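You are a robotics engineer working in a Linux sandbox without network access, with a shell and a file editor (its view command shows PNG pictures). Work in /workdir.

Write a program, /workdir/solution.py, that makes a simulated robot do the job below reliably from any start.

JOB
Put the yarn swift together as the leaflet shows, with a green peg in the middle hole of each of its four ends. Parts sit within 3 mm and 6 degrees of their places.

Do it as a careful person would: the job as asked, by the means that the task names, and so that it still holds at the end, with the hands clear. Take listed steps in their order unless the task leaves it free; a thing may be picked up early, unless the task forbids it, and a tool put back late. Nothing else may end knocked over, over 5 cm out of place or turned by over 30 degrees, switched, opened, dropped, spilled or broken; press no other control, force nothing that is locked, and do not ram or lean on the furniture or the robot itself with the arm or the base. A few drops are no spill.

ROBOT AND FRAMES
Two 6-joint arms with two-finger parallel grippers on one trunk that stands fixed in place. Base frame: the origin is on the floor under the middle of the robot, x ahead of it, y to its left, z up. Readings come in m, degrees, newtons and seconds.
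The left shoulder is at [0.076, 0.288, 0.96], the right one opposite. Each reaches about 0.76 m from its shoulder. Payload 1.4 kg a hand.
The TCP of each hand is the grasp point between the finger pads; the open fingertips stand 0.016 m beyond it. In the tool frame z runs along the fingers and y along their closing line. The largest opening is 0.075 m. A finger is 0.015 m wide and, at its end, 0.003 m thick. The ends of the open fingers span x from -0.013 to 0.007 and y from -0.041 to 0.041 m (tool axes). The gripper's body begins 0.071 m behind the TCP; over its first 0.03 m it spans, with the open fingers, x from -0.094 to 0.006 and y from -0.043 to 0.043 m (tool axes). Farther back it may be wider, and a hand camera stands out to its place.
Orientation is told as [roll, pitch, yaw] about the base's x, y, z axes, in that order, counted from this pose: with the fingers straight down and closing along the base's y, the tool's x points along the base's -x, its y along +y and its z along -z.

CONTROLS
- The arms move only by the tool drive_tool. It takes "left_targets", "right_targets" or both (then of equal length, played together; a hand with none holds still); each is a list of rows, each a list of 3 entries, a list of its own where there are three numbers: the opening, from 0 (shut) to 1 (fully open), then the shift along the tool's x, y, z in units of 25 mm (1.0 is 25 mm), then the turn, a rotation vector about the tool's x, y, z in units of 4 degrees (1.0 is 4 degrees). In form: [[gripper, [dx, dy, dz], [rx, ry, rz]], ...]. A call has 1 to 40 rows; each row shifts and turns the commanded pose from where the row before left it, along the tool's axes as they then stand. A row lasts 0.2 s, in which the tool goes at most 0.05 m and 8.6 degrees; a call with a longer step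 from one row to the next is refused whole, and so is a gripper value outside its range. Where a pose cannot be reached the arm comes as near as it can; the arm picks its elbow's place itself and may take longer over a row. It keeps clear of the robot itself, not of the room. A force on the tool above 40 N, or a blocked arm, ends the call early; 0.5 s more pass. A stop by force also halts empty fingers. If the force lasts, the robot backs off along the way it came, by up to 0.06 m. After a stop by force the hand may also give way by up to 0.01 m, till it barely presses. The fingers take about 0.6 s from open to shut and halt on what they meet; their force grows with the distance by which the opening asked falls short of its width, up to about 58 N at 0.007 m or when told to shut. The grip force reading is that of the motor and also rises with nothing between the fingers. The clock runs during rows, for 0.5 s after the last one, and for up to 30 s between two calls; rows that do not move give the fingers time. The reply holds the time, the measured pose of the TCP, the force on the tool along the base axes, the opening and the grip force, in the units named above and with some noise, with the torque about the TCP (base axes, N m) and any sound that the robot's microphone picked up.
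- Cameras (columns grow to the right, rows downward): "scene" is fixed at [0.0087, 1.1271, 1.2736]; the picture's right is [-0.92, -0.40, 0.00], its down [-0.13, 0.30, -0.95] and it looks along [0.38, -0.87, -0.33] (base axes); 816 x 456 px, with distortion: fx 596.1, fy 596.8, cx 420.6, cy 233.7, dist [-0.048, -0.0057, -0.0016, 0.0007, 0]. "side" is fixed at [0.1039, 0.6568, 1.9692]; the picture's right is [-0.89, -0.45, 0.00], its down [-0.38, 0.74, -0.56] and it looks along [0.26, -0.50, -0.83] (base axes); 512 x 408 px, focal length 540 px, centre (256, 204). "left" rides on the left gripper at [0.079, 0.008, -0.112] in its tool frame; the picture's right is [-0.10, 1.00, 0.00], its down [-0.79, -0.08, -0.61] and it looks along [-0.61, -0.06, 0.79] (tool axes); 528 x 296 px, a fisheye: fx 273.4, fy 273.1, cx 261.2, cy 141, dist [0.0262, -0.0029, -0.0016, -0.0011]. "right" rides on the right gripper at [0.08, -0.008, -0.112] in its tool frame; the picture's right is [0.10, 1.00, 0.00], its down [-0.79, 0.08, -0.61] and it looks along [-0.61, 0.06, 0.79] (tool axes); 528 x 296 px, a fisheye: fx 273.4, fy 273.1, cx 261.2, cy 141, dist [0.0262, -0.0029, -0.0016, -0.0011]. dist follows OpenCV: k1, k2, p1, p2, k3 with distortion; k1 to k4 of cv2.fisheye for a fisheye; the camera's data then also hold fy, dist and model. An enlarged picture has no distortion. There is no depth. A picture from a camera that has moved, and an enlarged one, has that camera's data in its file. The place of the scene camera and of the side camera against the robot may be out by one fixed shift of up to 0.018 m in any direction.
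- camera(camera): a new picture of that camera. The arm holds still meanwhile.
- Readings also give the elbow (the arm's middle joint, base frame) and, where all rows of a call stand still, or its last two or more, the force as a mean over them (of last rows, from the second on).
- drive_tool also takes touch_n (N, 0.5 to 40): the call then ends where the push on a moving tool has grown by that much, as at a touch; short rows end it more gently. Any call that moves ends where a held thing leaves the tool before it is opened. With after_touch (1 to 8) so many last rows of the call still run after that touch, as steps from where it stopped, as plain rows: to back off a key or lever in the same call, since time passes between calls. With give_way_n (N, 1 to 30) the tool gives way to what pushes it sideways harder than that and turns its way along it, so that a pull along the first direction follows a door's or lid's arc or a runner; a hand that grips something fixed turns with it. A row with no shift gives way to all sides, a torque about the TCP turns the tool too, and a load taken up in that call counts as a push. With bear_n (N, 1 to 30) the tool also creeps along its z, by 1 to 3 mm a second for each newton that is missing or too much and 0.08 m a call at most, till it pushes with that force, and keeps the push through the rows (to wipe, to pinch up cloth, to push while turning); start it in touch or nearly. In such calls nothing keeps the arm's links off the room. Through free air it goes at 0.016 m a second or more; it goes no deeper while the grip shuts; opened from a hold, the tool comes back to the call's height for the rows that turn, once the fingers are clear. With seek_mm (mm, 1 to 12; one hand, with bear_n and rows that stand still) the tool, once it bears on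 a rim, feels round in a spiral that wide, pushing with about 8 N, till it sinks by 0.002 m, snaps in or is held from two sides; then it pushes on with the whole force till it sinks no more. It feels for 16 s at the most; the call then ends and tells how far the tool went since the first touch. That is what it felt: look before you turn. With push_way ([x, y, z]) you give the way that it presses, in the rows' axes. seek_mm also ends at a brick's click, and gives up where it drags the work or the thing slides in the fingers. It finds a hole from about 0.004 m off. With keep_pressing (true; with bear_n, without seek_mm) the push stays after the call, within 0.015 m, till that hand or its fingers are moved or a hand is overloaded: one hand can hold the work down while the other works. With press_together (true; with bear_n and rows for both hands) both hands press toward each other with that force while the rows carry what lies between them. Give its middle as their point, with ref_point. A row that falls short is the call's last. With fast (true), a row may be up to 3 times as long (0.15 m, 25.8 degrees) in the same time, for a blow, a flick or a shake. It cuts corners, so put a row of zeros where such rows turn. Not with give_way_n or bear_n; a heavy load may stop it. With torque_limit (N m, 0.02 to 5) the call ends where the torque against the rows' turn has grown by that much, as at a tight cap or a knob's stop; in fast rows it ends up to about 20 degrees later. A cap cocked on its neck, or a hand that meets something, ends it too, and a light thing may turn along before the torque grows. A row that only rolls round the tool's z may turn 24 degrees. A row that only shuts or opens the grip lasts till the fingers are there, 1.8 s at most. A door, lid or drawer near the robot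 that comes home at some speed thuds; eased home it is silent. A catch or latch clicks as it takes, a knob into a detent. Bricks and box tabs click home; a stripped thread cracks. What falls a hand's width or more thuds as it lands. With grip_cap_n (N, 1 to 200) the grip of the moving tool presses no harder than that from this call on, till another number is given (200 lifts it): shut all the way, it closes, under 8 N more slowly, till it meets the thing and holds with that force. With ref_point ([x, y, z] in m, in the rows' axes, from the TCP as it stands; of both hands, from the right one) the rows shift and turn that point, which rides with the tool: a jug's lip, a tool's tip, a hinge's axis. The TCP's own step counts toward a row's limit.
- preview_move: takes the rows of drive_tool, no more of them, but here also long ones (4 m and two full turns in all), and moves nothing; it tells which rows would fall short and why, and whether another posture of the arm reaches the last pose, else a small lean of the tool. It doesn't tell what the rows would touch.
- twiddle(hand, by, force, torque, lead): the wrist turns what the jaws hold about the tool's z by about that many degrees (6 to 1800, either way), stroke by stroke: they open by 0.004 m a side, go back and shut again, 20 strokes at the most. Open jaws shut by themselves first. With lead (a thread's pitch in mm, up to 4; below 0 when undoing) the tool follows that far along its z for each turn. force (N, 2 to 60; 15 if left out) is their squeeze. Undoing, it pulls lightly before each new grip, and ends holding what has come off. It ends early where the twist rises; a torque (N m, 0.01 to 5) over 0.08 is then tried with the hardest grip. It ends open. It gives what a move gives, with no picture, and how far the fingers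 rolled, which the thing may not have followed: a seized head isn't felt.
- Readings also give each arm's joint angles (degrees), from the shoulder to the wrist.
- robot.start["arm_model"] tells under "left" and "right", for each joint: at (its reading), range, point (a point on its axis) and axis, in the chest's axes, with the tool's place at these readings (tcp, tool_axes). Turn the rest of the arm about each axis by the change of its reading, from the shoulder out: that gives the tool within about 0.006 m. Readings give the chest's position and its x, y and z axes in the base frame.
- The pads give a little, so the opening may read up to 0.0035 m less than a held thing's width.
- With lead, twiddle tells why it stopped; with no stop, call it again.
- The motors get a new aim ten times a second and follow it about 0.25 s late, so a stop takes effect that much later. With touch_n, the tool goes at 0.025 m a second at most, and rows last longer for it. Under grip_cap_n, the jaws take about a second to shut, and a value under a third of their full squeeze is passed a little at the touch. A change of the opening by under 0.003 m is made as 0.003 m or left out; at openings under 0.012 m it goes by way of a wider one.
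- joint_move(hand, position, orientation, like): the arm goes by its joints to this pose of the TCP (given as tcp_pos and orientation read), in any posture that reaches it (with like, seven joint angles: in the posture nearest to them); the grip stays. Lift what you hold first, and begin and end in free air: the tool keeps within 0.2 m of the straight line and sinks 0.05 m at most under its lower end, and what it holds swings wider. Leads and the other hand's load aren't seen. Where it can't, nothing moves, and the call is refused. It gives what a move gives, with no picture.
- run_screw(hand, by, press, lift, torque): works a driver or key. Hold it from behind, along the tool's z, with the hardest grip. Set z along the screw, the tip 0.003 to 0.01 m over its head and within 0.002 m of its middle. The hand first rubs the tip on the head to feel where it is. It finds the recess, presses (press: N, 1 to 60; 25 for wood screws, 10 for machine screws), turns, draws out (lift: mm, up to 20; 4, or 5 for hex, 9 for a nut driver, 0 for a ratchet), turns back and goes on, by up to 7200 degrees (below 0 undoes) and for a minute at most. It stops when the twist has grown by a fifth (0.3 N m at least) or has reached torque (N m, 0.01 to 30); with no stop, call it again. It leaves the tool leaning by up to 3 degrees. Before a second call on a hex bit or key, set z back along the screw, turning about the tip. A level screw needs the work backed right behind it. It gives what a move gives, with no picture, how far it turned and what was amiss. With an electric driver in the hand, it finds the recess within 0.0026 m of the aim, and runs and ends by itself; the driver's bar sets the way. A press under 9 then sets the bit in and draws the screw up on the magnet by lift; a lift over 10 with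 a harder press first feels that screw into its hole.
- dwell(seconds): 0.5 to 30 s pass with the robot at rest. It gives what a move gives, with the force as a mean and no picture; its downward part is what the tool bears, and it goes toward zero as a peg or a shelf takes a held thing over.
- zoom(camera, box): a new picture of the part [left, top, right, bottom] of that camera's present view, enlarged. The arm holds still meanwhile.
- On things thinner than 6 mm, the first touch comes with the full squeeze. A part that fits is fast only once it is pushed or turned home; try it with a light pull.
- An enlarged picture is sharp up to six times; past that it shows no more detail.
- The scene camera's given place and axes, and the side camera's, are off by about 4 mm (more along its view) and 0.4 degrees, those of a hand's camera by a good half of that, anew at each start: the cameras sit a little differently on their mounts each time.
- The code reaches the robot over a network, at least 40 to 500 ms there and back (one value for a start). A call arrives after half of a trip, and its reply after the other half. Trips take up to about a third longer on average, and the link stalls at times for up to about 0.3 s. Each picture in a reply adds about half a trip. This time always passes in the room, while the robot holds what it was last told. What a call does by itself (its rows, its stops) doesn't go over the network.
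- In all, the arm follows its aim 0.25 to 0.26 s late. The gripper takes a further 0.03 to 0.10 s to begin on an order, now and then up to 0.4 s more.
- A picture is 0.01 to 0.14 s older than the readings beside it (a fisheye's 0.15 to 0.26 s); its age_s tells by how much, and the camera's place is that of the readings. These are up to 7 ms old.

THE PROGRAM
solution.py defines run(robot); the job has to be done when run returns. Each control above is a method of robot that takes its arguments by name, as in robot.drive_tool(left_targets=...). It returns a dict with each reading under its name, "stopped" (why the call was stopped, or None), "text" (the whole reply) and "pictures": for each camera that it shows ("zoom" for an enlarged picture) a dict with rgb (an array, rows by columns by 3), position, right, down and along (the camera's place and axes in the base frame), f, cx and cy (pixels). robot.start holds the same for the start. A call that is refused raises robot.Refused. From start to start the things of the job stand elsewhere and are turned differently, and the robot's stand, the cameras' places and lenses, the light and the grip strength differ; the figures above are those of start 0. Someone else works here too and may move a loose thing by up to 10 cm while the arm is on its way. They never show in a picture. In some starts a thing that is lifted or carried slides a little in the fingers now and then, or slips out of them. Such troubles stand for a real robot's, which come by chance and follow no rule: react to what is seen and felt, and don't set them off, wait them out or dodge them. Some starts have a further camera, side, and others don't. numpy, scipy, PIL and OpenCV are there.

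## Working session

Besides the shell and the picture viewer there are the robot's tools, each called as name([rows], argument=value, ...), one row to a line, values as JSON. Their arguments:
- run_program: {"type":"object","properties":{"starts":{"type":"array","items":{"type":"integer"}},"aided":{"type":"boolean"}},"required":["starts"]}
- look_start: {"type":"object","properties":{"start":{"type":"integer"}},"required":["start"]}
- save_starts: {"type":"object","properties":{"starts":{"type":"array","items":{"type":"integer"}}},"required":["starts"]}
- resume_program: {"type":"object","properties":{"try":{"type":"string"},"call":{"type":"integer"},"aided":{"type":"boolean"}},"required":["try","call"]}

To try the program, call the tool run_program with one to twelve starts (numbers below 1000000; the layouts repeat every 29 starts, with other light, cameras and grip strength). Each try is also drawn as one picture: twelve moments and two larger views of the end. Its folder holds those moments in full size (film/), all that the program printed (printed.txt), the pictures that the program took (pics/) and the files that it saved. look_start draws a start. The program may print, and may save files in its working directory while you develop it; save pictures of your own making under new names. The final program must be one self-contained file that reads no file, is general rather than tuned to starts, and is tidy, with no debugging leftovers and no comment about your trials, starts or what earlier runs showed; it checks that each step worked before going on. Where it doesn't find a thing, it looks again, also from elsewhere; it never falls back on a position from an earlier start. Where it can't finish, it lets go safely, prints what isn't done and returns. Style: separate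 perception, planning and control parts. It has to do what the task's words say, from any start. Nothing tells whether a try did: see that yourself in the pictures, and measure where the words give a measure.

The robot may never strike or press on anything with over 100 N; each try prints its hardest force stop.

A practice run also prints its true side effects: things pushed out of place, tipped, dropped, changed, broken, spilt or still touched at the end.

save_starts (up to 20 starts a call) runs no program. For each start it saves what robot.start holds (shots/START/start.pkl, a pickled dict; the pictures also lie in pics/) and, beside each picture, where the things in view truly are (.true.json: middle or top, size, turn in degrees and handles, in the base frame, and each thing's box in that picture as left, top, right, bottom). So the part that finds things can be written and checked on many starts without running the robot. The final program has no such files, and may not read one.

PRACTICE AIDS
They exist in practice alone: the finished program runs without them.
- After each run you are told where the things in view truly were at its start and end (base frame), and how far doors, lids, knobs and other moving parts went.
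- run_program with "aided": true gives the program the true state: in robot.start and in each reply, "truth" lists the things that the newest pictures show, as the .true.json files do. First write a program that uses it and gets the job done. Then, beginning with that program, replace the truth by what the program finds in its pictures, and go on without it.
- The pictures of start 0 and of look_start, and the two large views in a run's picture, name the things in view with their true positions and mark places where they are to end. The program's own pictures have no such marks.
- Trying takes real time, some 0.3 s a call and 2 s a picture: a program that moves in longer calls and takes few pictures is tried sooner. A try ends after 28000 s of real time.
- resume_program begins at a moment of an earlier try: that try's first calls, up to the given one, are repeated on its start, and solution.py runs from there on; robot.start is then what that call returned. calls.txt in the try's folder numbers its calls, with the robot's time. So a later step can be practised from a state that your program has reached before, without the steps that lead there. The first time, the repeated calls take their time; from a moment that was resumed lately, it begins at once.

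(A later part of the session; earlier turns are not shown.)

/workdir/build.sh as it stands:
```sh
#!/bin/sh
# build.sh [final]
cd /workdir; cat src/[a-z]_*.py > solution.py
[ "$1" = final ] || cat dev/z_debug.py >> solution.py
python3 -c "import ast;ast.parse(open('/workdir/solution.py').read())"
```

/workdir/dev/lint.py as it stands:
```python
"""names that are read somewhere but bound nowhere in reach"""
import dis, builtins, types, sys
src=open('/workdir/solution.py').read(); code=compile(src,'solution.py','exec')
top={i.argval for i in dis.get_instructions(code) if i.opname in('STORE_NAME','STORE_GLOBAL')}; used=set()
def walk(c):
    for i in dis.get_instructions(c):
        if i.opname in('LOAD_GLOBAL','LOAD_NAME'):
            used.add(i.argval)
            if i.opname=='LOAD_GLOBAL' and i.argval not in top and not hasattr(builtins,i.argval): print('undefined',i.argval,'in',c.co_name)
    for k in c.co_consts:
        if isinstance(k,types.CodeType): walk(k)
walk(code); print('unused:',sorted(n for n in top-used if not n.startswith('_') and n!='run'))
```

View /workdir/dev/m1.png

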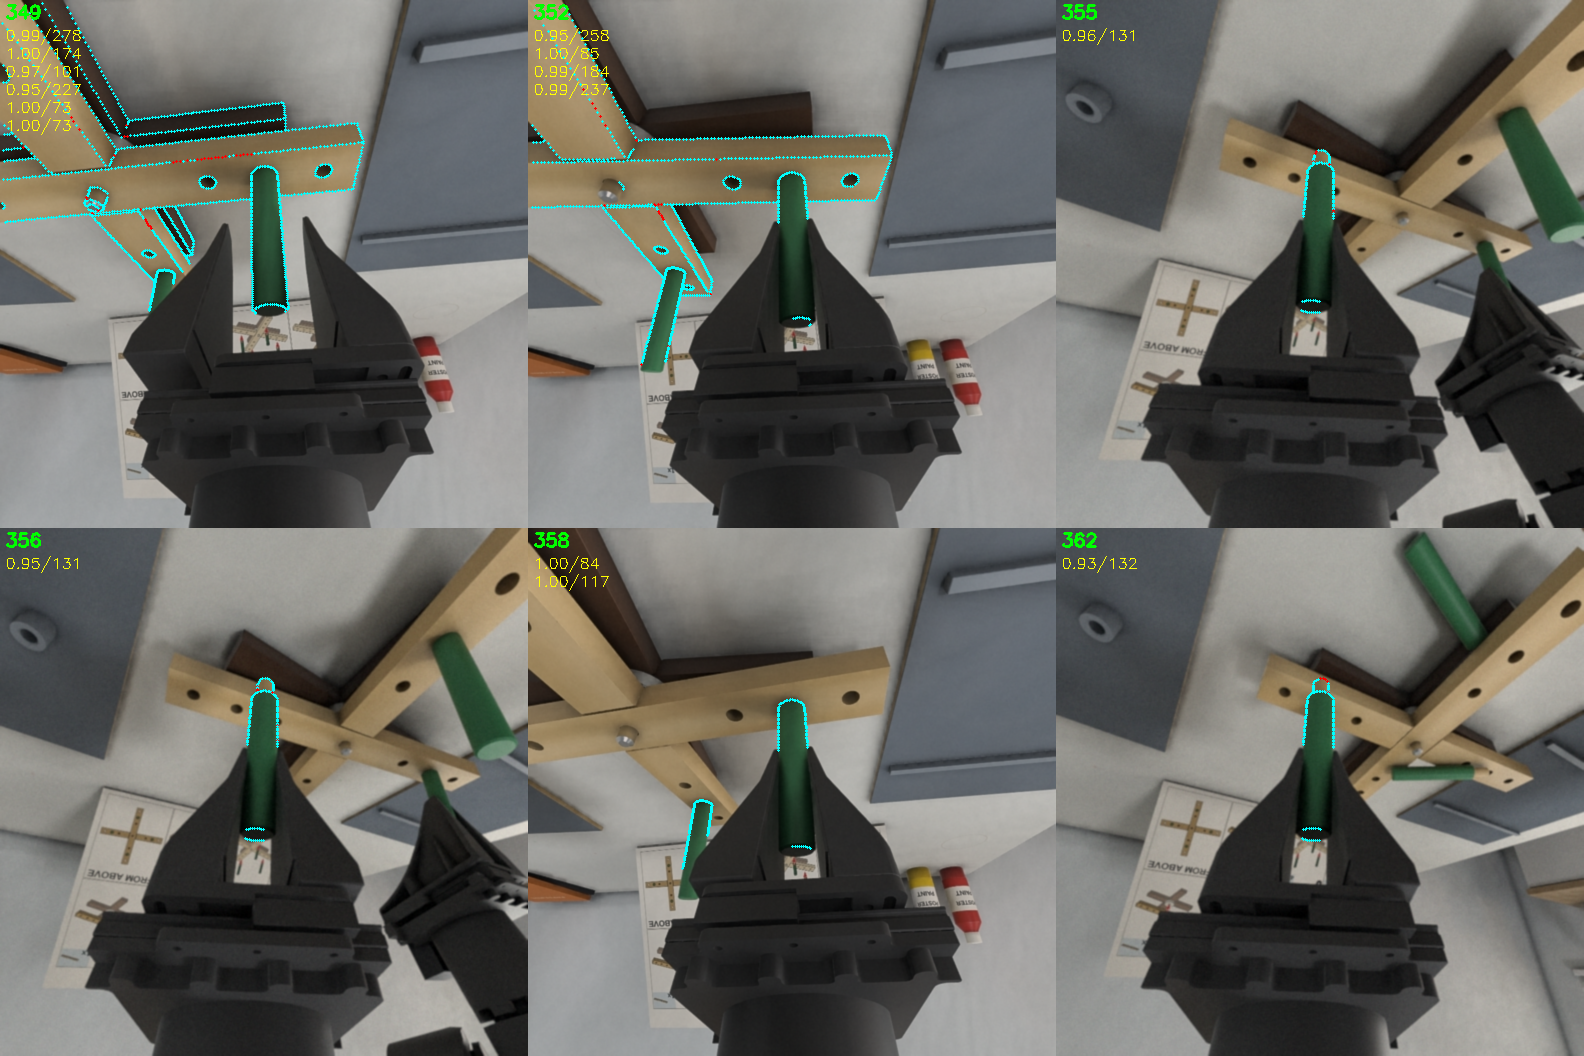

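```bash
cd /workdir; ./build.sh; python3 dev/lint.py; wc -l src/*.py; cat src/d_control.py
```

```text
unused: []
   439 src/a_geometry.py
   814 src/b_perception.py
   332 src/c_planning.py
   160 src/d_control.py
   740 src/e_job.py
  2485 total


# ======================================================================================
# Control
# ======================================================================================

ROW_SHIFT, ROW_TURN, ROWS_PER_CALL = 0.025, 4.0, 40
SOFT_GRIP, FULL_GRIP = 3, 200
LARGEST_LAG = spread(20, 25, 4, 4)
WIDE_VIEW = np.radians([-41, -31, 41, 31])


class Mishap(Exception):
    """A step went wrong in a way that calls for a fresh look and another go."""


class SwiftLost(Mishap):
    """The swift is not where it was last seen."""


class Hand:
    """One arm with its gripper and camera; all poses are true ones, as far as they are known."""

    def __init__(self, robot, side):
        self.robot, self.side, self.arm = robot, side, ArmModel(side)
        self._note(robot.start)
        shot = robot.start["pictures"][side]
        self.focal, self.centre, self.size = shot["f"], (shot["cx"], shot["cy"]), shot["rgb"].shape[1::-1]
        self.mount = self.told_mount = inverse(self.read) @ camera_pose(shot)
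        self.aim, self.order = self.read, min(1.0, self.opening / FULL_OPENING)
        self.lag, self.trail, self.gains = np.zeros(6), np.zeros(6), None

    def _note(self, reply):
        angles = reply[f"{self.side}_orientation"]
        self.read = rigid(Rotation.from_euler("xyz", angles, degrees=True).as_matrix() @ FINGERS_DOWN,
                          reply[f"{self.side}_tcp_pos"])
        self.opening = reply[f"{self.side}_gripper_width"]

    @property
    def pose(self):
        return self.arm.true_pose(self.read)

    @property
    def eye(self):
        return (self.pose @ self.mount)[:3, 3]

    @property
    def strain(self):
        """By how much a push or the arm's weight keeps the reading from the aim, beyond the joints' play."""
        return sway_between(self.read, forward(self.side, joints_of(self.side, self.aim)[0] - self.trail))

    @property
    def bears_down(self):
        return self.strain[2] < -0.0045

    def _drive(self, aims, **options):
        """Sends the commanded pose through the aims; returns whether the arm could reach them all."""
        aims = [self.aim, *aims, aims[-1]]
        steps = [untwist(inverse(first) @ second) for first, second in zip(aims, aims[1:])]
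        rows = [[self.order, (step[:3] / ROW_SHIFT).tolist(), (np.degrees(step[3:]) / ROW_TURN).tolist()]
                for step in steps]
        for step in np.diff(joints_of(self.side, np.array(aims))[0], axis=0):
            self.trail = np.clip(self.trail + step, -JOINT_PLAY, JOINT_PLAY)
        reached = True
        for first in range(0, len(rows), ROWS_PER_CALL):
            reply = self.robot.drive_tool(**{f"{self.side}_targets": rows[first:first + ROWS_PER_CALL]}, **options)
            self._note(reply)
            if reply["stopped"]:
                self.aim = self.read
                raise Mishap(f"the {self.side} hand was stopped ({reply['stopped']})")
            reached &= "out of reach" not in reply["text"]
        reached &= np.all(abs(sway_between(self.read, aims[-1])) < LARGEST_LAG)
        self.aim = aims[-1] if reached else self.read
        return reached

    def _glide(self, waypoints, pace):
        """Rows' aims through the waypoints, easing in and out of each leg.

        The arm strays from its readings where the joints' errors change quickly, so it goes slowly there.
        """
        aims, start, shares = [], self.aim, np.linspace(0, 1, 9)
        for end in waypoints:
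            poses = blend(self.side, start, end, shares)
            joints, errors = joints_of(self.side, np.array(poses))[0], [self.arm.joint_errors(pose) for pose in poses]
            steps = np.c_[np.array([apart(*pair) for pair in zip(poses, poses[1:])]) / (pace, 4),
                          np.diff(joints, axis=0) / 4.5, np.diff(errors, axis=0) / 0.6]
            rows = np.r_[0, np.cumsum(abs(steps).max(axis=1))]
            count = int(np.ceil(rows[-1] - 0.01))
            eased = rows[-1] * (1 - np.cos(np.pi * np.arange(1, count) / max(count, 1))) / 2
            aims += blend(self.side, start, end, np.interp(eased, rows, shares)) + [end] * (count > 0)
            start = end
        return aims or [start]

    def move(self, *waypoints, pace=0.025):
        """Goes through free air; returns whether it has come near the last waypoint."""
        for path in (waypoints, waypoints[-1:]):
            if self._drive(self._glide([self.arm.read_pose(pose) for pose in path], pace)):
                break
        return apart(self.pose, waypoints[-1])[0] < 0.03

    def nudge(self, goal, pace=0.008, touching=False):
        """Goes to a pose nearby, making up for the arm's sag and for the play of joints that turn back."""
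        start = joints_of(self.side, self.aim)[0] - self.trail
        if not touching:
            self.lag = np.clip(self.strain, -spread(8, 8, 3, 3), spread(8, 15, 3, 3))
        goal = self.arm.read_pose(goal)
        end = joints_of(self.side, swayed(goal[:3, 3], self.lag) @ goal)[0]
        trail = np.where(abs(end - start) > JOINT_PLAY / 4, np.sign(end - start) * JOINT_PLAY, self.trail)
        self._drive(self._glide([forward(self.side, joints + trail) for joints in (start, end)], pace))

    def give(self, point):
        """The motion by which the soft arm yields to one newton that pushes up at the point."""
        joints, tip = joints_of(self.side, self.read)[0], self.pose[:3, 3]
        slopes = np.array([sway_between(self.read, forward(self.side, joints + 0.01 * step)) for step in np.eye(6)])
        slopes /= np.radians(0.01)
        return slopes.T @ (slopes @ np.r_[UP, np.cross(point - tip, UP)] / JOINT_STIFFNESS)

    def press(self, point, force):
        """Pushes straight down at the point with about this force, and lets up again."""
        low = swayed(self.aim[:3, 3], -force * self.give(point)) @ self.aim
        self._drive(blend(self.side, self.aim, low, [0.2, 0.4, 0.6, 0.8, 1, 1, 1, 0.6, 0.3, 0]))

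    def stir(self, radius):
        """Circles sideways about the present aim, to free a part that rests on a rim."""
        angles = np.radians(np.arange(0, 481, 40))
        self._drive([shift(radius * np.cos(angle), radius * np.sin(angle)) @ self.aim for angle in angles] + [self.aim])

    def set_opening(self, opening):
        self.order = opening / FULL_OPENING
        self._drive([self.aim] * 3)

    def shut_softly(self):
        """Closes the fingers slowly until they touch, and only then squeezes."""
        self.order = 0.0
        for force in (SOFT_GRIP, FULL_GRIP):
            self._drive([self.aim], grip_cap_n=force)

    def wait(self, seconds):
        self._note(self.robot.dwell(seconds=seconds))

    def view_of(self, points):
        """The angles, left, top, right and bottom, within which the camera sees the points."""
        local = carry(inverse(self.pose @ self.mount), points)
        angles = unit(local[:, :2]) * np.arctan2(np.hypot(local[:, 0], local[:, 1]), local[:, 2])[:, None]
        return np.r_[angles.min(axis=0) - 0.05, angles.max(axis=0) + 0.05]

    def picture(self, reckoning, view):
        box = np.clip(view * self.focal + np.tile(self.centre, 2), 0, np.tile(self.size, 2))
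        shot = self.robot.zoom(camera=self.side, box=[int(edge) for edge in box])["pictures"]["zoom"]
        self.read = camera_pose(shot) @ inverse(self.told_mount)
        picture = Picture(shot, self.mount, *reckoning.expect(self.arm, self.read), self.opening, self.gains)
        self.gains = picture.gains
        return picture

    def recentre(self, offset):
        """Takes in that the camera shows the middle of the jaws this far along the tool's y."""
        self.mount = shift(y=-offset) @ self.mount
        self.arm.errors[self.arm.TOOL] += (0, 1000 * offset, 0)
```

```bash
cd /workdir; sed -n 1,420p src/e_job.py
```

```text
SURVEY_POINTS = [(0.45, 0.3), (0.45, 0.03), (0.58, 0.32), (0.72, 0.4), (0.6, 0.05), (0.36, 0.28), (0.33, 0.03)]


class Unfinished(Exception):
    """The job cannot be taken any further."""


@dataclass
class Load:
    """What the working hand holds."""
    name: str
    plan: Transfer
    pose: np.ndarray    # in the tool frame
    origin: np.ndarray  # where it was taken from
    slopes: dict = field(default_factory=dict)  # of the swift's arms, as this hand saw them before it touched them


class Workplace:
    """The two hands, what they know of the table, and their ways of moving and looking about."""

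    def __init__(self, robot):
        self.hands = {side: Hand(robot, side) for side in SIDES}
        self.arms = [hand.arm for hand in self.hands.values()]
        self.scene = Scene()
        self.reckoning = Reckoning(self.arms, self.scene)
        self.hand = None    # the hand at work
        self.load = None

    def travel(self, goal):
        hand, load, points = self.hand, self.load, np.zeros((0, 3))
        if load:
            points = carry(load.pose, self.scene.things[load.name].shape.edges["point"][::3])
        obstacles = self.scene.obstacles(load and load.name)
        return hand.move(*plan_route(hand.arm, hand.pose, goal, hand.opening, points, obstacles))

    def park(self):
        if self.hand:
            self.travel(rest_pose(self.hand.side))
        self.hand = None

    def use(self, side):
        if self.hand is not self.hands[side]:
            self.park()
            self.hand = self.hands[side]
        return self.hand

    def look(self, view=WIDE_VIEW, unsure=(), missing=(), swift_lost=False, far=False):
        """Takes a picture, updates the scene and the arms' models; returns the names seen.

        Unless it looks far, it leaves out distant things that were once seen from nearer.
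        """
        scene, hand, load = self.scene, self.hand, self.load
        picture = hand.picture(self.reckoning, view)
        if load:
            shape = scene.things[load.name].shape
            doubt = spread((0.4, 1), 0.5, (0.7, 1.5), 0.7 if shape.boxes else 0.01)
            scene.things[load.name] = Item(shape, picture.tool @ load.pose, doubt, True, inverse(load.pose)[:3, 3])
        sighting = Sighting(picture, scene)
        if swift_lost:
            sighting.find_swift()
        new = [name for name in missing if sighting.discover(name)]
        scene.things.update(sighting.items)
        limit = FARTHEST_VIEW if far else NEAR_VIEW
        near = [name for name, item in scene.things.items() if name not in BOARDS and not item.held
                and picture.remoteness(item.place) < max(limit, 1.2 * item.remoteness)]
        if scene.built and np.hypot(*(hand.pose - scene.swift)[:2, 3]) < ARM_LENGTH / 2:
            near += scene.built
        wanted = new + near + ([load.name] if load else [])
        guesses = {name: scene.expected(name) for name in scene.things if name in wanted}
        for name in unsure:
            guess = scene.expected(name)
            guesses[name] = replace(guess, spread=spread(3, 3, 3, 3 if guess.shape.boxes else 0.01))
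        for name in [*new, *unsure]:
            if name not in scene.built:
                self.reckoning.forget(name)
        sighting.recognise(guesses, unsure)
        self.reckoning.learn(hand.arm, hand.read, sighting.picture.tool, sighting.items, guesses)
        motion = hand.pose @ inverse(sighting.picture.tool)
        scene.update({name: item.moved(motion) for name, item in sighting.items.items()}, unsure)
        if load and load.name in sighting.items:
            load.pose = inverse(hand.pose) @ scene.things[load.name].pose
        return set(sighting.items)

    def missing(self):
        return [name for name in SHAPES if name not in self.scene.things]

    def survey(self, least=0):
        """Looks the table over with both hands until every thing is found."""
        views = itertools.product((0, 35, -35), SURVEY_POINTS, ("right", "left"))
        for count, (swing, (x, y), side) in enumerate(views):
            if count >= least and not self.missing():
                return
            hand = self.use(side)
            self.travel(overview(hand.arm, (x, y * SIDES[side]), swing))
            self.look(missing=self.missing(), far=True)
        raise Unfinished("could not find the " + ", ".join(self.missing()))

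    def lose(self, name, place):
        self.scene.built.pop(name, None)
        self.scene.things.pop(name)
        self.scene.lost[name] = place

    def search(self, name):
        """Looks for a thing that is no longer where it was: nearby first, then all over."""
        place = self.scene.lost[name]
        hand = self.use(min(SIDES, key=lambda side: np.linalg.norm(place - ARM_ROOT[side])))
        for swing in (0, 40, -40):
            self.travel(overview(hand.arm, place, swing))
            if name in self.look(missing=[name], far=True):
                return
        self.survey()

    def views_of_swift(self, unsure=()):
        """Looks at the swift from side after side, however it was shifted or spun; yields the names seen."""
        scene = self.scene
        wanted = [name for name in (*FEET, *ARMS) if name in scene.built and name not in unsure]
        for swing in (0, 35, -35, 65, -65):
            self.travel(overview(self.hand.arm, scene.swift[:3, 3], swing))
            for swift_lost in (False, True):
                before = scene.swift, scene.spin
                seen = self.look(unsure=unsure, swift_lost=swift_lost, far=True)
                if wanted[-1] in seen and len(seen & set(wanted)) >= min(2, len(wanted)):
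                    yield seen
                    break
                scene.swift, scene.spin = before
                scene.arrange(scene.built)

    def search_swift(self):
        if not any(self.views_of_swift()):
            raise Unfinished("could not find the swift")


# ======================================================================================
# The job
# ======================================================================================

@dataclass(eq=False)
class Step:
    """A part and where it belongs."""
    name: str
    place: np.ndarray   # the part's final pose, in the frame of its host
    host: str           # the part that it goes into; None for the swift's axis or the table
    gate: float         # its height over that place where it meets the pin or the hole
    handles: tuple = ()     # the steps whose pegs the other hand can hold the arms by; first that of the same arm


@dataclass
class Misfit:
    """How a part stands to its seat."""
    height: float
    miss: np.ndarray    # of its leading end from the seat's axis, along the room's x and y
    lean: float
    twist: float

    @classmethod
    def of(cls, item, seat):
        local = inverse(seat) @ item.pose
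        end = carry(local, (0, 0, -TENON_LENGTH * (item.shape is PEG))) * (1, 1, 0)
        return cls(local[2, 3], (seat[:3, :3] @ end)[:2], lean_of(local),
                   abs(wrap(yaw_of(local), 180)) if item.shape.boxes else 0.0)


class Builder(Workplace):
    """Takes the parts one by one and fits them."""

    def __init__(self, robot):
        super().__init__(robot)
        self.helper = None  # while the other hand steadies the swift: that hand, its load and the load's step

    def seat(self, step):
        """The part's place on its host as that was last seen."""
        return (self.scene.things[step.host].pose if step.host else self.scene.swift) @ step.place

    @staticmethod
    def hosts(step):
        """The parts that show where the seat is."""
        return {step.host} if step.host else set(FEET)

    def level_seat(self, step, turned=0.0):
        """The part's place with the swift at rest, and its arms turned on by this much."""
        swift = self.scene.swift
        rest = self.scene.place_of(step.host) if step.host else swift
        return swift @ turn("z", turned) @ inverse(swift) @ rest @ step.place

    def seats(self, step):
        """Where the hand has to bring the part: a peg also turns the arms back square."""
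        return [self.level_seat(step, turned) for turned in (0.0, -self.scene.spin)[:1 + (step.name in PEGS)]]

    def steadied(self, step, takes):
        """A way to fit a peg while the other hand holds a seated one: transfer, that one's step and hold; or None."""
        scene, seat = self.scene, self.level_seat(step)
        for handle in step.handles:
            plans = handle.name in scene.built and plan_steadied(
                self.arms, takes, seat, scene.things[handle.name], scene.besides(step.name, handle.name))
            if plans:
                return plans[0], handle, plans[1]
        return None

    def tool_at(self, seat, height):
        """The tool pose that holds the load this high over the seat."""
        return raised(seat, height) @ turn("z", self.load.plan.seat_spin) @ inverse(self.load.pose)

    # ---- taking and letting go

    def spot_again(self, name):
        """Makes sure that a thing is still where the hand is going."""
        if name not in self.look():
            self.hand.move(raised(self.hand.pose, 0.03))
            if name in self.scene.built:
                raise SwiftLost("the swift is not where it was")
            self.lose(name, self.scene.things[name].place)
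            raise Mishap(f"the {name} is not where it was")

    def reach_for(self, name, plan, exactly):
        """Brings the open fingers round the part, looking before every step."""
        hand, grip, things = self.use(plan.arm.side), plan.grip, self.scene.things
        self.scene.reorient(name, plan.spin)
        clear, lined_up = grip.depth + 0.012, False
        edge_on = things[name].shape is DISC and not grip.fine  # is how the camera would see it from the grip
        hand.set_opening(grip.opening)
        self.travel(raised(things[name].pose @ grip.tool, clear + 0.04))
        for count in range(16):
            if not lined_up:
                self.spot_again(name)
            elif not edge_on:
                self.look()     # from this low the part may be hard to make out
            grasp = things[name].pose @ grip.tool
            off = (hand.pose - grasp)[:3, 3]
            aside, angle = np.hypot(*off[:2]), apart(hand.pose, grasp)[1]
            centred = abs(off @ grasp[:3, 1]) < 0.0007 and abs(hand.pose - grasp)[2, 1] < np.radians(0.8)
            if np.linalg.norm(off) < 0.0018 + 0.0002 * count and angle < 2 + 0.1 * count:
                if centred or not exactly or count > 9:
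                    return
            if aside > 0.015 and off[2] < clear - 0.005:
                hand.nudge(raised(hand.pose, clear - off[2]))
            lined_up = off[2] < clear + 0.01 and aside < 0.0045 and angle < 4
            hand.nudge(raised(grasp, 0.0 if lined_up else clear))
        raise Mishap(f"the hand did not get to the {name}")

    def take(self, step, plan):
        """Grips a part, and lifts it unless it is on the pin or in its hole already."""
        name, scene, started = step.name, self.scene, self.is_started(step)
        self.reach_for(name, plan, exactly=started)
        hand, item = self.hand, scene.things[name]
        if started and not item.shape.boxes:
            plan = replace(plan, seat_spin=yaw_of(inverse(self.seat(step)) @ item.pose))
        if started:
            hand.shut_softly()
        else:
            hand.set_opening(0.0)
        if abs(hand.opening - plan.grip.width) > 0.005:
            hand.set_opening(plan.grip.opening)
            raise Mishap(f"the fingers did not close on the {name}")
        load = self.load = Load(name, plan, inverse(hand.pose) @ item.pose, item.pose, scene.slopes())
        scene.built.pop(name, None)
        if item.shape is SEATED_PEG:
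            scene.things[name] = replace(item, shape=PEG)
            if item.place[2] < TABLE + SOCKET_TOP + 0.005:
                scene.sockets.append(Item(SOCKET, item.pose))
        if not started:
            hand.move(raised(hand.pose, 0.04), pace=0.008)
        if name in self.watch_load():
            offset = carry(load.pose, plan.grip.tool[:3, 3])[1]
            hand.recentre(offset)
            load.pose = shift(y=-offset) @ load.pose

    def holds(self):
        return self.hand.opening > self.load.plan.grip.width - 0.008

    def watch_load(self, view=WIDE_VIEW):
        """Looks at the held part and what is around it; returns the names seen."""
        if not self.holds():
            raise Mishap(f"the {self.load.name} has slipped out")
        return self.look(view)

    def let_go(self):
        hand, name, grip, things = self.hand, self.load.name, self.load.plan.grip, self.scene.things
        shape, pose = things[name].shape, hand.pose @ self.load.pose
        things[name] = Item(SEATED_PEG if shape is PEG and lean_of(pose) < 45 else shape, pose)
        self.load = None
        hand.set_opening(grip.opening)
        hand.move(raised(hand.pose, grip.depth + 0.04), pace=0.012)

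    def leave_in_place(self, step):
        self.let_go()
        self.scene.built[step.name] = self.scene.built.get(step.host, np.eye(4)) @ step.place

    def put_back(self):
        self.load.plan = replace(self.load.plan, seat_spin=0.0)
        self.set_down(self.load.origin)

    def set_down(self, place):
        """Sets the held part on the table, lets go of it and sees where it has come to rest."""
        name = self.load.name
        self.travel(self.tool_at(place, 0.03))
        for _ in range(6):
            self.watch_load()
            height = self.scene.things[name].place[2] - place[2, 3]
            if height < 0.0015:
                break
            self.hand.nudge(self.tool_at(place, 0.004 if height > 0.015 else -0.002))
        self.let_go()
        if name not in self.look(unsure=[name]):
            self.lose(name, place[:3, 3])

    def drag(self, name, plan):
        """Draws a flat part nearer with the shut fingertips."""
        hand, things = self.use(plan.arm.side), self.scene.things

        def touch(height):
            return shift(*things[name].place + height * UP) @ plan.tool

        hand.set_opening(0.0)
        self.travel(touch(0.06))
        for height in (0.02, 0.006, 0.005):
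            self.look()
            hand.nudge(touch(height))
        hand.nudge(touch(-0.007))
        hand.nudge(shift(*plan.way) @ touch(-0.007), touching=True)
        hand.move(raised(hand.pose, 0.05), pace=0.012)
        hand.set_opening(FULL_OPENING)
        self.lose(name, things[name].place + plan.way)

    def fetch(self, step):
        """Takes a part for fitting or, if it lies badly for that, brings it to lie better."""
        name, scene, seats, started = step.name, self.scene, self.seats(step), self.is_started(step)
        scene.settle(name)
        takes = ways_to_take(self.arms, scene.things[name], scene.besides(name), fitting=False)
        plans = not started and self.steadied(step, takes)
        plan = plans[0] if plans else plan_transfer(takes, seats, scene.besides(name))
        if not started and (not plan or plan.cost > CLASH):
            if scene.things[name].remoteness > NEAR_VIEW and name not in scene.lost:
                return self.lose(name, scene.things[name].place)    # so that it is looked at from nearer
            relay = plan_relay(self.arms, scene, name, takes, seats)
            drag = name == "disc" and (not relay or relay[1].cost > CLASH) and plan_drag(self.arms, scene, name)
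            if drag:
                return self.drag(name, drag)
            if relay:
                self.take(step, relay[1])
                return self.set_down(relay[0])
        if not plan:
            raise Unfinished(f"the {name} is out of reach")
        self.take(step, plan)

    # ---- fitting

    def measure(self, step, close=True):
        """The held part's misfit, from one picture that shows both the part and its seat."""
        view = WIDE_VIEW
        if close and step.name in PEGS:
            around = carry(self.seat(step), corners((-0.04, -0.04, 0), (0.04, 0.04, 0)))
            top = carry(self.hand.pose @ self.load.pose, [(0, 0, PEG_LENGTH + 0.005)])
            view = self.hand.view_of(np.r_[around, top])
        for view in (view, WIDE_VIEW):
            seen = self.watch_load(view)
            if step.name in seen and seen & self.hosts(step):
                return Misfit.of(self.scene.things[step.name], self.seat(step))
        if step.name in seen:
            raise SwiftLost("the swift is not where it was")
        raise Mishap(f"the {step.name} cannot be made out between the fingers")

    def carry_over(self, step):
        """Brings the held peg over its place, higher than the seated ones."""
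        if not self.travel(self.tool_at(self.level_seat(step), step.gate + PEG_LENGTH + 0.015)):
            raise Mishap(f"the hand did not get over the {step.name}'s place")

    def steady(self, step, handle, plan):
        """Has the other hand hold a seated peg.

        An arm tips at a light touch, and as it springs back it shakes the loose pegs out.
        """
        worker, load = self.hand, self.load
        if worker.pose[1, 3] * SIDES[worker.side] < 0:    # it stands in the other arm's way
            self.carry_over(step)
        self.hand, self.load, self.scene.other_hand = self.hands[plan.arm.side], None, [Item(HAND, worker.pose)]
        try:
            self.take(handle, plan)
        finally:
            self.helper = self.hand, self.load, handle
            self.hand, self.load, self.scene.other_hand = worker, load, [Item(HAND, self.hand.pose)]

    def ease_off(self, step):
        """Moves a held peg in its hole until it hangs just clear of its arm and the arms lie as they did at rest.

        Arms that drop back level, even by half a degree, can shake the loose pegs out.
        """
        scene, load, last = self.scene, self.load, np.inf
        for count in range(10):
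            seen = [name for name in self.look() if scene.things[name].doubt[4, 4] < np.radians(0.4)**2]
            tilt = sum((slope - load.slopes[name] for name, slope in scene.slopes().items() if name in seen), 0 * UP)
            lift = Misfit.of(scene.things[step.name], self.seat(step)).height
            unmoved = np.linalg.norm(tilt - last) < np.radians(0.08)
            if unmoved and lift > 0.0006 and np.linalg.norm(tilt) < np.radians(0.45):
                load.slopes, tilt = scene.slopes(), 0 * UP      # arms that do not follow the hand are at rest
            last = tilt
            lift = np.clip(lift, 0.0, 0.01 if count < 6 else 0.0009)    # in the end, a peg that binds may stay high
            if np.linalg.norm(tilt) < np.radians(0.16 + 0.02 * count) and lift < 0.0018 + 0.0001 * count:
                return
            levelled = swayed(scene.things["disc"].place, np.r_[0, 0, 0, np.cross(UP, tilt)]) @ self.hand.pose
            self.hand.nudge(raised(levelled, 0.0009 - lift), pace=0.002)

    def dismiss_helper(self):
        """Has the other hand level the arm that it holds, let go and wait aside."""
        if not self.helper:
            return
        worker, load = self.hand, self.load
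        (self.hand, self.load, handle), self.helper = self.helper, None
        self.scene.other_hand = [Item(HAND, worker.pose)]
        try:
            if self.load:
                self.ease_off(handle)
                self.leave_in_place(handle)
            else:
                self.hand.move(raised(self.hand.pose, 0.07), pace=0.012)
            self.park()
        finally:
            self.hand, self.load, self.scene.other_hand = worker, load, []

    def prepare(self, step):
        """Plans anew for the held part, since the swift may have been moved; returns whether it is still held.
```

```bash
cd /workdir; sed -n 420,740p src/e_job.py
```

```text
        """Plans anew for the held part, since the swift may have been moved; returns whether it is still held.

        It has the arm steadied where that can be done, and sets the part down if this grip will no longer do.
        """
        name, load, scene, seats = step.name, self.load, self.scene, self.seats(step)
        takes = [replace(load.plan, cost=0.0)]
        plans = self.steadied(step, takes)
        if plans:
            load.plan = plans[0]
            self.steady(step, *plans[1:])
            return True
        plan = plan_transfer(takes, seats, scene.besides(name))
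        awkward = not plan or plan.cost > CLASH
        relay = awkward and name not in PEGS and plan_relay(self.arms, scene, name, takes, seats)
        if relay:
            load.plan = relay[1]
            self.set_down(relay[0])
            return False
        if not plan:
            raise Unfinished(f"the {name}'s place is out of reach")
        load.plan = plan
        return True

    def approach(self, step):
        """Brings the held part near its seat, to where the camera has a free view of the pin or hole."""
        load, scene = self.load, self.scene
        shape = scene.things[step.name].shape
        if step.name in PEGS:
            if not self.helper and set(PEGS) & set(scene.built):
                self.search_swift()
            self.carry_over(step)
            self.hand.nudge(self.tool_at(self.level_seat(step), step.gate + 0.025), pace=0.02)
            return self.measure(step, close=False)
        poses = [self.tool_at(self.seat(step), step.gate + 0.025) @ shift(y=aside)
                 for aside in ((0.04, -0.04) if step.gate else (0.0,))]
        self.travel(max(poses, key=lambda pose: min(self.hand.arm.margin(pose), 1000 * nearest_gap(
            carry(pose @ load.pose, shape.edges["point"]), scene.besides(step.name, *BOARDS, *scene.built)))))
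        return self.measure(step)

    def hover(self, step, aim, misfit):
        """Brings the held part to rest just over its gate, with its leading end at the aim."""
        for count in range(20):
            height = misfit.height - step.gate
            off = np.linalg.norm(misfit.miss - aim)
            if 0.0015 < height < 0.007 and off < 0.0006 + 0.0001 * count and max(misfit.lean, misfit.twist) < 1.5:
                return
            goal = max(0.0045, 0.25 * height, min(0.012, 0.5 * off))
            self.hand.nudge(shift(*aim) @ self.tool_at(self.level_seat(step), step.gate + goal), pace=0.013)
            misfit = self.measure(step)
        raise Mishap(f"the hand did not come to rest over the {step.name}'s place")

    def dive(self, step, aim):
        """Lowers the hovering part and coaxes it down the bevel; returns how it stands then."""
        push, goal, touching, stalled, last = aim, -0.004, False, 0, np.inf
        for _ in range(8):
            target = shift(*push) @ self.tool_at(self.seat(step), step.gate + goal)
            self.hand.nudge(target, pace=0.015, touching=touching)
            if stalled:
                self.hand.stir(0.001 + 0.0015 * stalled)
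            misfit = self.measure(step)
            height, off = misfit.height - step.gate, misfit.miss - aim
            touching, on_flat = height < 0.0012, height > -0.0005
            stalled, last = (stalled + 1) * (touching and height > last - 0.0003), height
            if height < -0.0055 or on_flat and (stalled or np.linalg.norm(off) > 0.002) or stalled > 2:
                break
            push, goal = (push - off, height - 0.005) if touching else (aim, -0.004)
        return misfit

    def thread(self, step, misfit):
        """Gets the held part started on the pin."""
        aim = np.zeros(2)
        for _ in range(10):
            self.hover(step, aim, misfit)
            misfit = self.dive(step, aim)
            height, off = misfit.height - step.gate, np.linalg.norm(misfit.miss)
            if height < -0.0055:
                return
            if -0.0005 < height < 0.0012:   # on the flat, so it is farther off than the bevel is wide
                aim = 0.7 * aim - 0.6 * unit(misfit.miss) * max(0.0, PIN_BEVEL + 0.0005 - off)
            self.hand.nudge(raised(self.hand.pose, 0.009 - min(height, 0.0)), touching=height < 0.0012)
            misfit = self.measure(step)
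        raise Unfinished(f"the {step.name} would not go in")

    def sink(self, step):
        """Lowers the held part the rest of the way and presses it home."""
        height = Misfit.of(self.scene.things[step.name], self.seat(step)).height
        for _ in range(8):
            self.hand.nudge(self.tool_at(self.seat(step), max(height - 0.022, -0.003)), touching=True)
            if height < 0.019:
                self.hand.press(self.seat(step)[:3, 3], 3.5)
            height = self.measure(step).height
            if height < 0.002:
                return

    def dip(self, step):
        """How much lower the seat is than it would be with the arms level."""
        return (self.level_seat(step) - self.seat(step))[2, 3]

    def sound_out(self, step, touches):
        """Lifts a peg that seemed to bear on its arm at these gaps and dips, and learns from how the arm answers.

        If it did bear, it met the arm at a gap of nothing, so it is nearer or farther than it looks.
        Returns the step with its seat shifted to make up for that, and the dip of the untouched arm.
        """
        (gap, dip), felt = np.median(touches, axis=0), self.hand.bears_down
        self.hand.move(raised(self.hand.pose, 0.007 + max(0.0, -gap)), pace=0.003)
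        self.measure(step)
        seat, droop = self.seat(step), max(0.0, self.dip(step))
        if felt or dip - droop > 0.0005:
            sight = seat[:3, 3] - self.hand.eye
            step = replace(step, place=step.place @ inverse(seat) @ shift(*sight * min(gap, 0.005) / sight[2]) @ seat)
        return step, droop

    def plug_in(self, step):
        """Lowers a peg into its hole by small steps, and turns the arms square with it if they are free.

        A tenon that misses or binds tips the arm instead of sliding in. It is wiggled, and pressed once it is
        well in; the arm has to be level again before the fingers open.
        """
        stalls, presses, droop, touches = 0, 0, 0.0, []
        for count in range(80):
            if len(touches) >= 5:
                (step, droop), stalls, touches = self.sound_out(step, touches), 0, []
            misfit = self.measure(step)
            gap, tipped, askew = misfit.height - step.gate, self.dip(step) - droop, self.scene.spin * (not self.helper)
            above, inside, home = misfit.height - tipped, gap < -0.005, misfit.height < 0.0022 + 0.0002 * presses
            if home and tipped < 0.0007 and (self.helper or tipped > -0.0012) and abs(askew) < 1.5:
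                return
            stalls = (stalls + 1) * ((tipped > 0.0009 or self.hand.bears_down) and not home)
            if stalls and not inside and gap < 0.009:
                touches += [(gap, self.dip(step))] * (3 if self.hand.bears_down else 1)
            if inside and stalls > 1:
                self.hand.press(self.seat(step)[:3, 3], min(3.5 + 1.5 * presses, 8.0))
                stalls, presses = 0, presses + 1
                continue
            lined_up = np.linalg.norm(misfit.miss) < (0.0007 + 0.00002 * count if gap > 0.0005 else 0.0015)
            if gap > 0.0035 or gap > -0.0004 and not (lined_up and misfit.lean < 2):
                goal = step.gate + max(0.002, 0.25 * gap)
            elif stalls:
                goal = above if tipped < 0.002 else misfit.height - 0.0008
            elif gap > -0.002:
                goal = min(above, step.gate) - 0.0011
            elif home:
                goal = max(0.001, misfit.height - 0.0003)
            else:
                goal = max(0.001, above - 0.003)
            seat = self.level_seat(step, -np.clip(askew, -5, 5) * inside)
            wiggle = (-1)**stalls * min(0.0005 * max(stalls - 1, 0), 0.002) * unit((seat[:3, 3] - self.hand.eye)[:2])
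            aside = misfit.miss if inside else wiggle   # once it is in, what is left of the miss is an error of sight
            self.hand.nudge(self.tool_at(shift(*aside) @ seat, goal - droop), pace=0.013 if gap > 0.0035 else 0.003)
        raise Mishap(f"the {step.name} would not go in")

    def deliver(self, step):
        """Fits the held part, lets go of it and checks that it sits."""
        name, started = step.name, self.is_started(step)
        if not step.gate:
            return self.set_down(self.seat(step))
        if not started and not self.prepare(step):
            return
        misfit = None if started else self.approach(step)
        try:
            if name in PEGS:
                self.plug_in(step)
            else:
                if misfit:
                    self.thread(step, misfit)
                self.sink(step)
        except Mishap:
            if not self.is_started(step):   # once it is in, pulling it out again could upset the swift
                raise
        self.leave_in_place(step)
        self.dismiss_helper()
        self.inspect([step], self.look(unsure=[name]))

    def is_started(self, step):
        """Whether the part is on the pin or in its hole."""
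        misfit = Misfit.of(self.scene.things[step.name], self.seat(step))
        return step.name in self.scene.built or (-0.004 < misfit.height < step.gate - 0.004
                                                 and np.linalg.norm(misfit.miss) < 0.005)

    def sits(self, step):
        item, seat = self.scene.things[step.name], self.seat(step)
        misfit = Misfit.of(item, seat)
        if not step.gate:
            return abs(misfit.height) < 0.004 and np.linalg.norm(misfit.miss) < 0.01 and misfit.lean < 3
        off, sight = item.place - seat[:3, 3], unit(item.place - self.hand.eye)
        return np.linalg.norm(off - 0.5 * (off @ sight) * sight) < 0.0027 and misfit.lean < 4.5

    def inspect(self, steps, seen=frozenset()):
        """Looks at parts that should be in place, unless they were just seen there; strikes off those that are not."""
        scene, astray = self.scene, {}

        def unproven(steps, seen):
            shown = [step for step in steps if step.name in seen and seen & self.hosts(step) - {step.name}
                     and scene.things[step.name].seen > 60]
            astray.update({step.name: scene.things[step.name] for step in shown})
            return [step for step in steps if step not in shown or not self.sits(step)]

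        steps = unproven(steps, seen)
        if steps:
            self.hand.wait(3.0)
            for seen in itertools.islice(self.views_of_swift(unsure=[step.name for step in steps]), 3):
                steps = unproven(steps, seen)
                if not steps:
                    break
        for step in steps:
            self.lose(step.name, scene.things[step.name].place)
            if step.name in astray:
                scene.things[step.name] = astray[step.name]

    def recover(self):
        """After a mishap: gets the hands clear, and deals with a part that has left the fingers or shifted in them."""
        hand, load = self.hand, self.load
        if load and not self.holds():
            self.load = None
            self.lose(load.name, (hand.pose @ load.pose)[:3, 3])
            hand.set_opening(load.plan.grip.opening)
        hand.move(raised(hand.pose, max(0.0, TABLE + 0.16 - hand.pose[2, 3])), pace=0.012)
        self.dismiss_helper()
        if self.load and load.name not in self.look() and load.name not in PEGS:
            self.put_back()

    def perform(self, step):
        """Goes on with a part from however things stand, until it is in its place."""
        name, scene, shaken, swift_lost = step.name, self.scene, False, False
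        for attempt in range(14):
            if attempt == 4:
                step = replace(step, handles=())    # steadying the arm may be what fails
            try:
                if shaken:
                    self.recover()
                    shaken = False
                if swift_lost:
                    if self.load and scene.things[name].shape.boxes:    # a bar in the hand would hide the swift
                        self.put_back()
                    self.search_swift()
                    self.inspect([handle for handle in step.handles if handle.name in scene.built])
                    swift_lost = False
                    if list(scene.built) == ["base"]:
                        self.set_base()
                if not self.load:
                    if name in self.missing():
                        self.search(name)
                    if name in scene.built or not step.gate and self.sits(step):
                        return
                    self.fetch(step)
                if self.load:
                    self.deliver(step)
            except Mishap as mishap:
                print(f"Trying again: {mishap}.")
                shaken, swift_lost = True, swift_lost or isinstance(mishap, SwiftLost)
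        raise Unfinished(f"the {name} does not sit in its place")

    # ---- the leaflet's steps

    def peg_steps(self):
        """The pegs, nearest first, each with its hole."""
        scene = self.scene
        holes = [(shift(way * PEG_HOLE, 0, BAR_HEIGHT / 2), arm) for arm in ARMS for way in (-1, 1)]
        pegs = sorted(PEGS, key=lambda name: np.linalg.norm(scene.things[name].place - scene.swift[:3, 3]))
        order = plan_pegs(self.arms, scene, pegs, [scene.place_of(arm) @ place for place, arm in holes])
        steps = {k: Step(name, *holes[k], TENON_LENGTH) for name, k in zip(pegs, order)}
        for k, step in steps.items():
            step.handles = tuple(steps[k ^ other] for other in (1, 2, 3))
        return list(steps.values())

    def set_base(self):
        """Brings the lone base to where there is room to build, and both arms can reach."""
        scene, site = self.scene, plan_site(self.arms, self.scene)
        if site is not None:
            scene.swift, scene.built = site, {}
            self.perform(Step("base", np.eye(4), None, 0.0))
        base = scene.things["base"]
        scene.swift = level(*base.place[:2], TABLE + BAR_HEIGHT / 2, yaw_of(base.pose))
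        scene.built["base"] = np.eye(4)

    def build(self):
        scene = self.scene
        if not scene.built:
            for side in SIDES:
                self.use(side)
            self.survey(least=4)
            self.set_base()
        self.perform(Step("cross foot", turn("z", 90), None, PIN_TOP))
        self.perform(Step("disc", shift(z=DISC_SEAT), None, PIN_TOP - BAR_HEIGHT / 2))
        self.perform(Step("lower arm", shift(z=ARM_SEAT), None, PIN_TOP - ARM_SEAT + BAR_HEIGHT / 2))
        self.perform(Step("upper arm", turn("z", 90), "lower arm", PIN_TOP - ARM_SEAT))
        steps = self.peg_steps()
        for _ in range(6):
            for step in steps:
                self.perform(step)
            self.inspect([step for step in steps if step.name in scene.built])
            if abs(scene.spin) > 3:
                scene.built.pop(steps[-1].name, None)
            if all(name in scene.built for name in PEGS):
                return
        raise Unfinished("the pegs do not stay in their places")

    def undone(self):
        return [name for name in SHAPES if name not in (*BOARDS, *self.scene.built)]

    def withdraw(self):
        """Puts back whatever the hand still holds, and parks it."""
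        if self.load:
            with contextlib.suppress(Mishap):
                self.put_back()
        self.dismiss_helper()
        self.park()


def run(robot):
    builder = Builder(robot)
    try:
        builder.build()
        print("The yarn swift is together.")
    except (Unfinished, Mishap, robot.Refused) as reason:
        print(f"Not finished: {reason}. Not in place: {', '.join(builder.undone()) or 'no part that it knows of'}.")
    try:
        builder.withdraw()
    except (Mishap, robot.Refused) as reason:
        print(f"The hands are not parked: {reason}.")
```

```bash
cd /workdir/dev; python3 rat.py 158 338 356; cat rat.py | head -60
```

```text
338 d  502.1 b445,9 a0/-180/0 a0/-90/0 p0/-46/0 p0/-47/0 p0/-61/0
339 z        b445,9 a0/-180/0 a0/-90/0 p0/-46/0 p0/-47/0 p0/-61/0  
340 d  504.0 b445,9 a0/-180/0 a0/-90/0 p0/-46/0 p0/-47/0 p0/-61/0
341 d  506.1 b445,9 a0/-180/0 a0/-90/0 p0/-46/0 p0/-47/0 p0/-61/0
342 z        b445,9 a0/-180/0 a0/-90/0 p0/-46/0 p0/-47/0 p0/-61/0 jaw 0 ->  h13.4 m[61.9 -251.1] l0.7 t0.0 above12.2 dt[9.00 9.00]
343 d  508.3 b445,9 a0/-180/0 a0/-90/0 p0/-46/0 p0/-47/0 p0/-61/0
344 d  512.2 b445,9 a0/-180/0 a0/-90/0 p0/-46/0 p0/-47/0 p0/-61/0
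345 z        b445,9 a0/-180/0 a0/-90/0 p0/-46/0 p0/-47/0 p0/-61/0 steady left TAKE fourth peg jaw 40 -> 
346 d  515.3 b445,9 a0/-180/0 a0/-90/0 p0/-46/0 p0/-47/0 p0/-61/0
347 z        b445,9 a0/-180/0 a0/-90/0 p0/-46/0 p0/-47/0 p0/-61/0  
348 d  518.7 b445,9 a0/-180/0 a0/-90/0 p0/-46/0 p0/-47/0 p0/-61/0
349 z        b445,9 a0/-180/0 a0/-90/0 p0/-46/0 p0/-47/0 p0/-61/0  
350 d  522.1 b437,10 a1/175/0 a1/-95/1 p1/-61/3 p2/-57/1 p1/-59/1
351 d  523.1 b434,11 a0/175/1 a0/-95/1 p2/-39/1 p2/-57/1 p-1/-62/2
352 z        b434,11 a0/175/1 a0/-95/1 p3/-39/2 p2/-57/1 p-1/-62/2 jaw soft ->  h0.0 m[0.5 -0.1] l1.7 t0.0 above0.8 dt[-1.00 0.36] spin-3.3
353 d  528.4 b453,10 a0/-175/0 a0/-85/1 p0/-74/3 p118/-69/1 p4/-29/4 p3/-56/0
354 d  530.3 b455,10 a1/-174/2 a2/-84/2 p0/-118/1 p43/-69/0 p3/-26/5 p3/-56/1
355 z        b455,10 a0/-174/1 a0/-85/0 p1/-140/1 p43/-69/0 p1/-27/2 p3/-56/1   h43.9 m[-0.6 0.4] l0.5 t0.0 above43.3 dt[9.00 9.00] spin-3.
356 z        b445,10 a5/-179/4 a6/-90/3 p43/-69/0 p6/-29/6 p3/-56/0 p5/-168/5   h43.7 m[-0.6 0.3] l0.5 t0.0 above43.2 dt[9.00 9.00] spin-3.
"""rat.py START from to : compact view of the swift's true state per call, beside the trace"""
from relook import *
import re
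R=Run(folder_of(sys.argv[1])); tr={}
pend=[]
for line in open(R.folder+'/trace.txt'):
    m=re.match(r'  #(\d+) ',line)
    if m:
        h=re.search(r' h-?\d.*',line); tr[int(m[1])]=(' '.join(pend),h[0][:60] if h else ''); pend=[]
    elif re.match(r' +(>|stir|press|jaw)|STEP|TAKE|SAID',line): pend.append(' '.join(line.split()[:3]).replace('> ',''))
for n in range(int(sys.argv[2]),min(int(sys.argv[3]),len(R.calls))+1):
    c=R.calls[n-1]; T=R.truth(n)
    b=[t for t in T if t['name'].endswith('base')]
    if not b: continue
    b=b[0]; o=np.array(b['centre'])
    arms=[t for t in T if t['name'].endswith('swift arm')]
    pegs=[t for t in T if 'yarn peg' in t['name'] and np.linalg.norm((t['centre']-o)[:2])<0.2]
    pegs.sort(key=lambda t:np.arctan2(*(t['centre']-o)[1::-1]))
    F=c[2].get('left_force') if 'left_targets' in c[1] else c[2].get('right_force') if 'right_targets' in c[1] else None
    print(n,c[0][0],'%6s'%(c[2].get('time_s') or ''),'b%d,%d'%tuple(np.round(o[:2]*1000)),' '.join('a%d/%d/%d'%(round(t['centre'][2]*1000)-779,t['yaw'],min(t['tilt'],180-t['tilt'])) for t in arms),
       ' '.join('p%d/%d/%d'%(round(t['centre'][2]*1000)-822,t['yaw'],t['tilt']) for t in pegs), *tr.get(n,''))
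```

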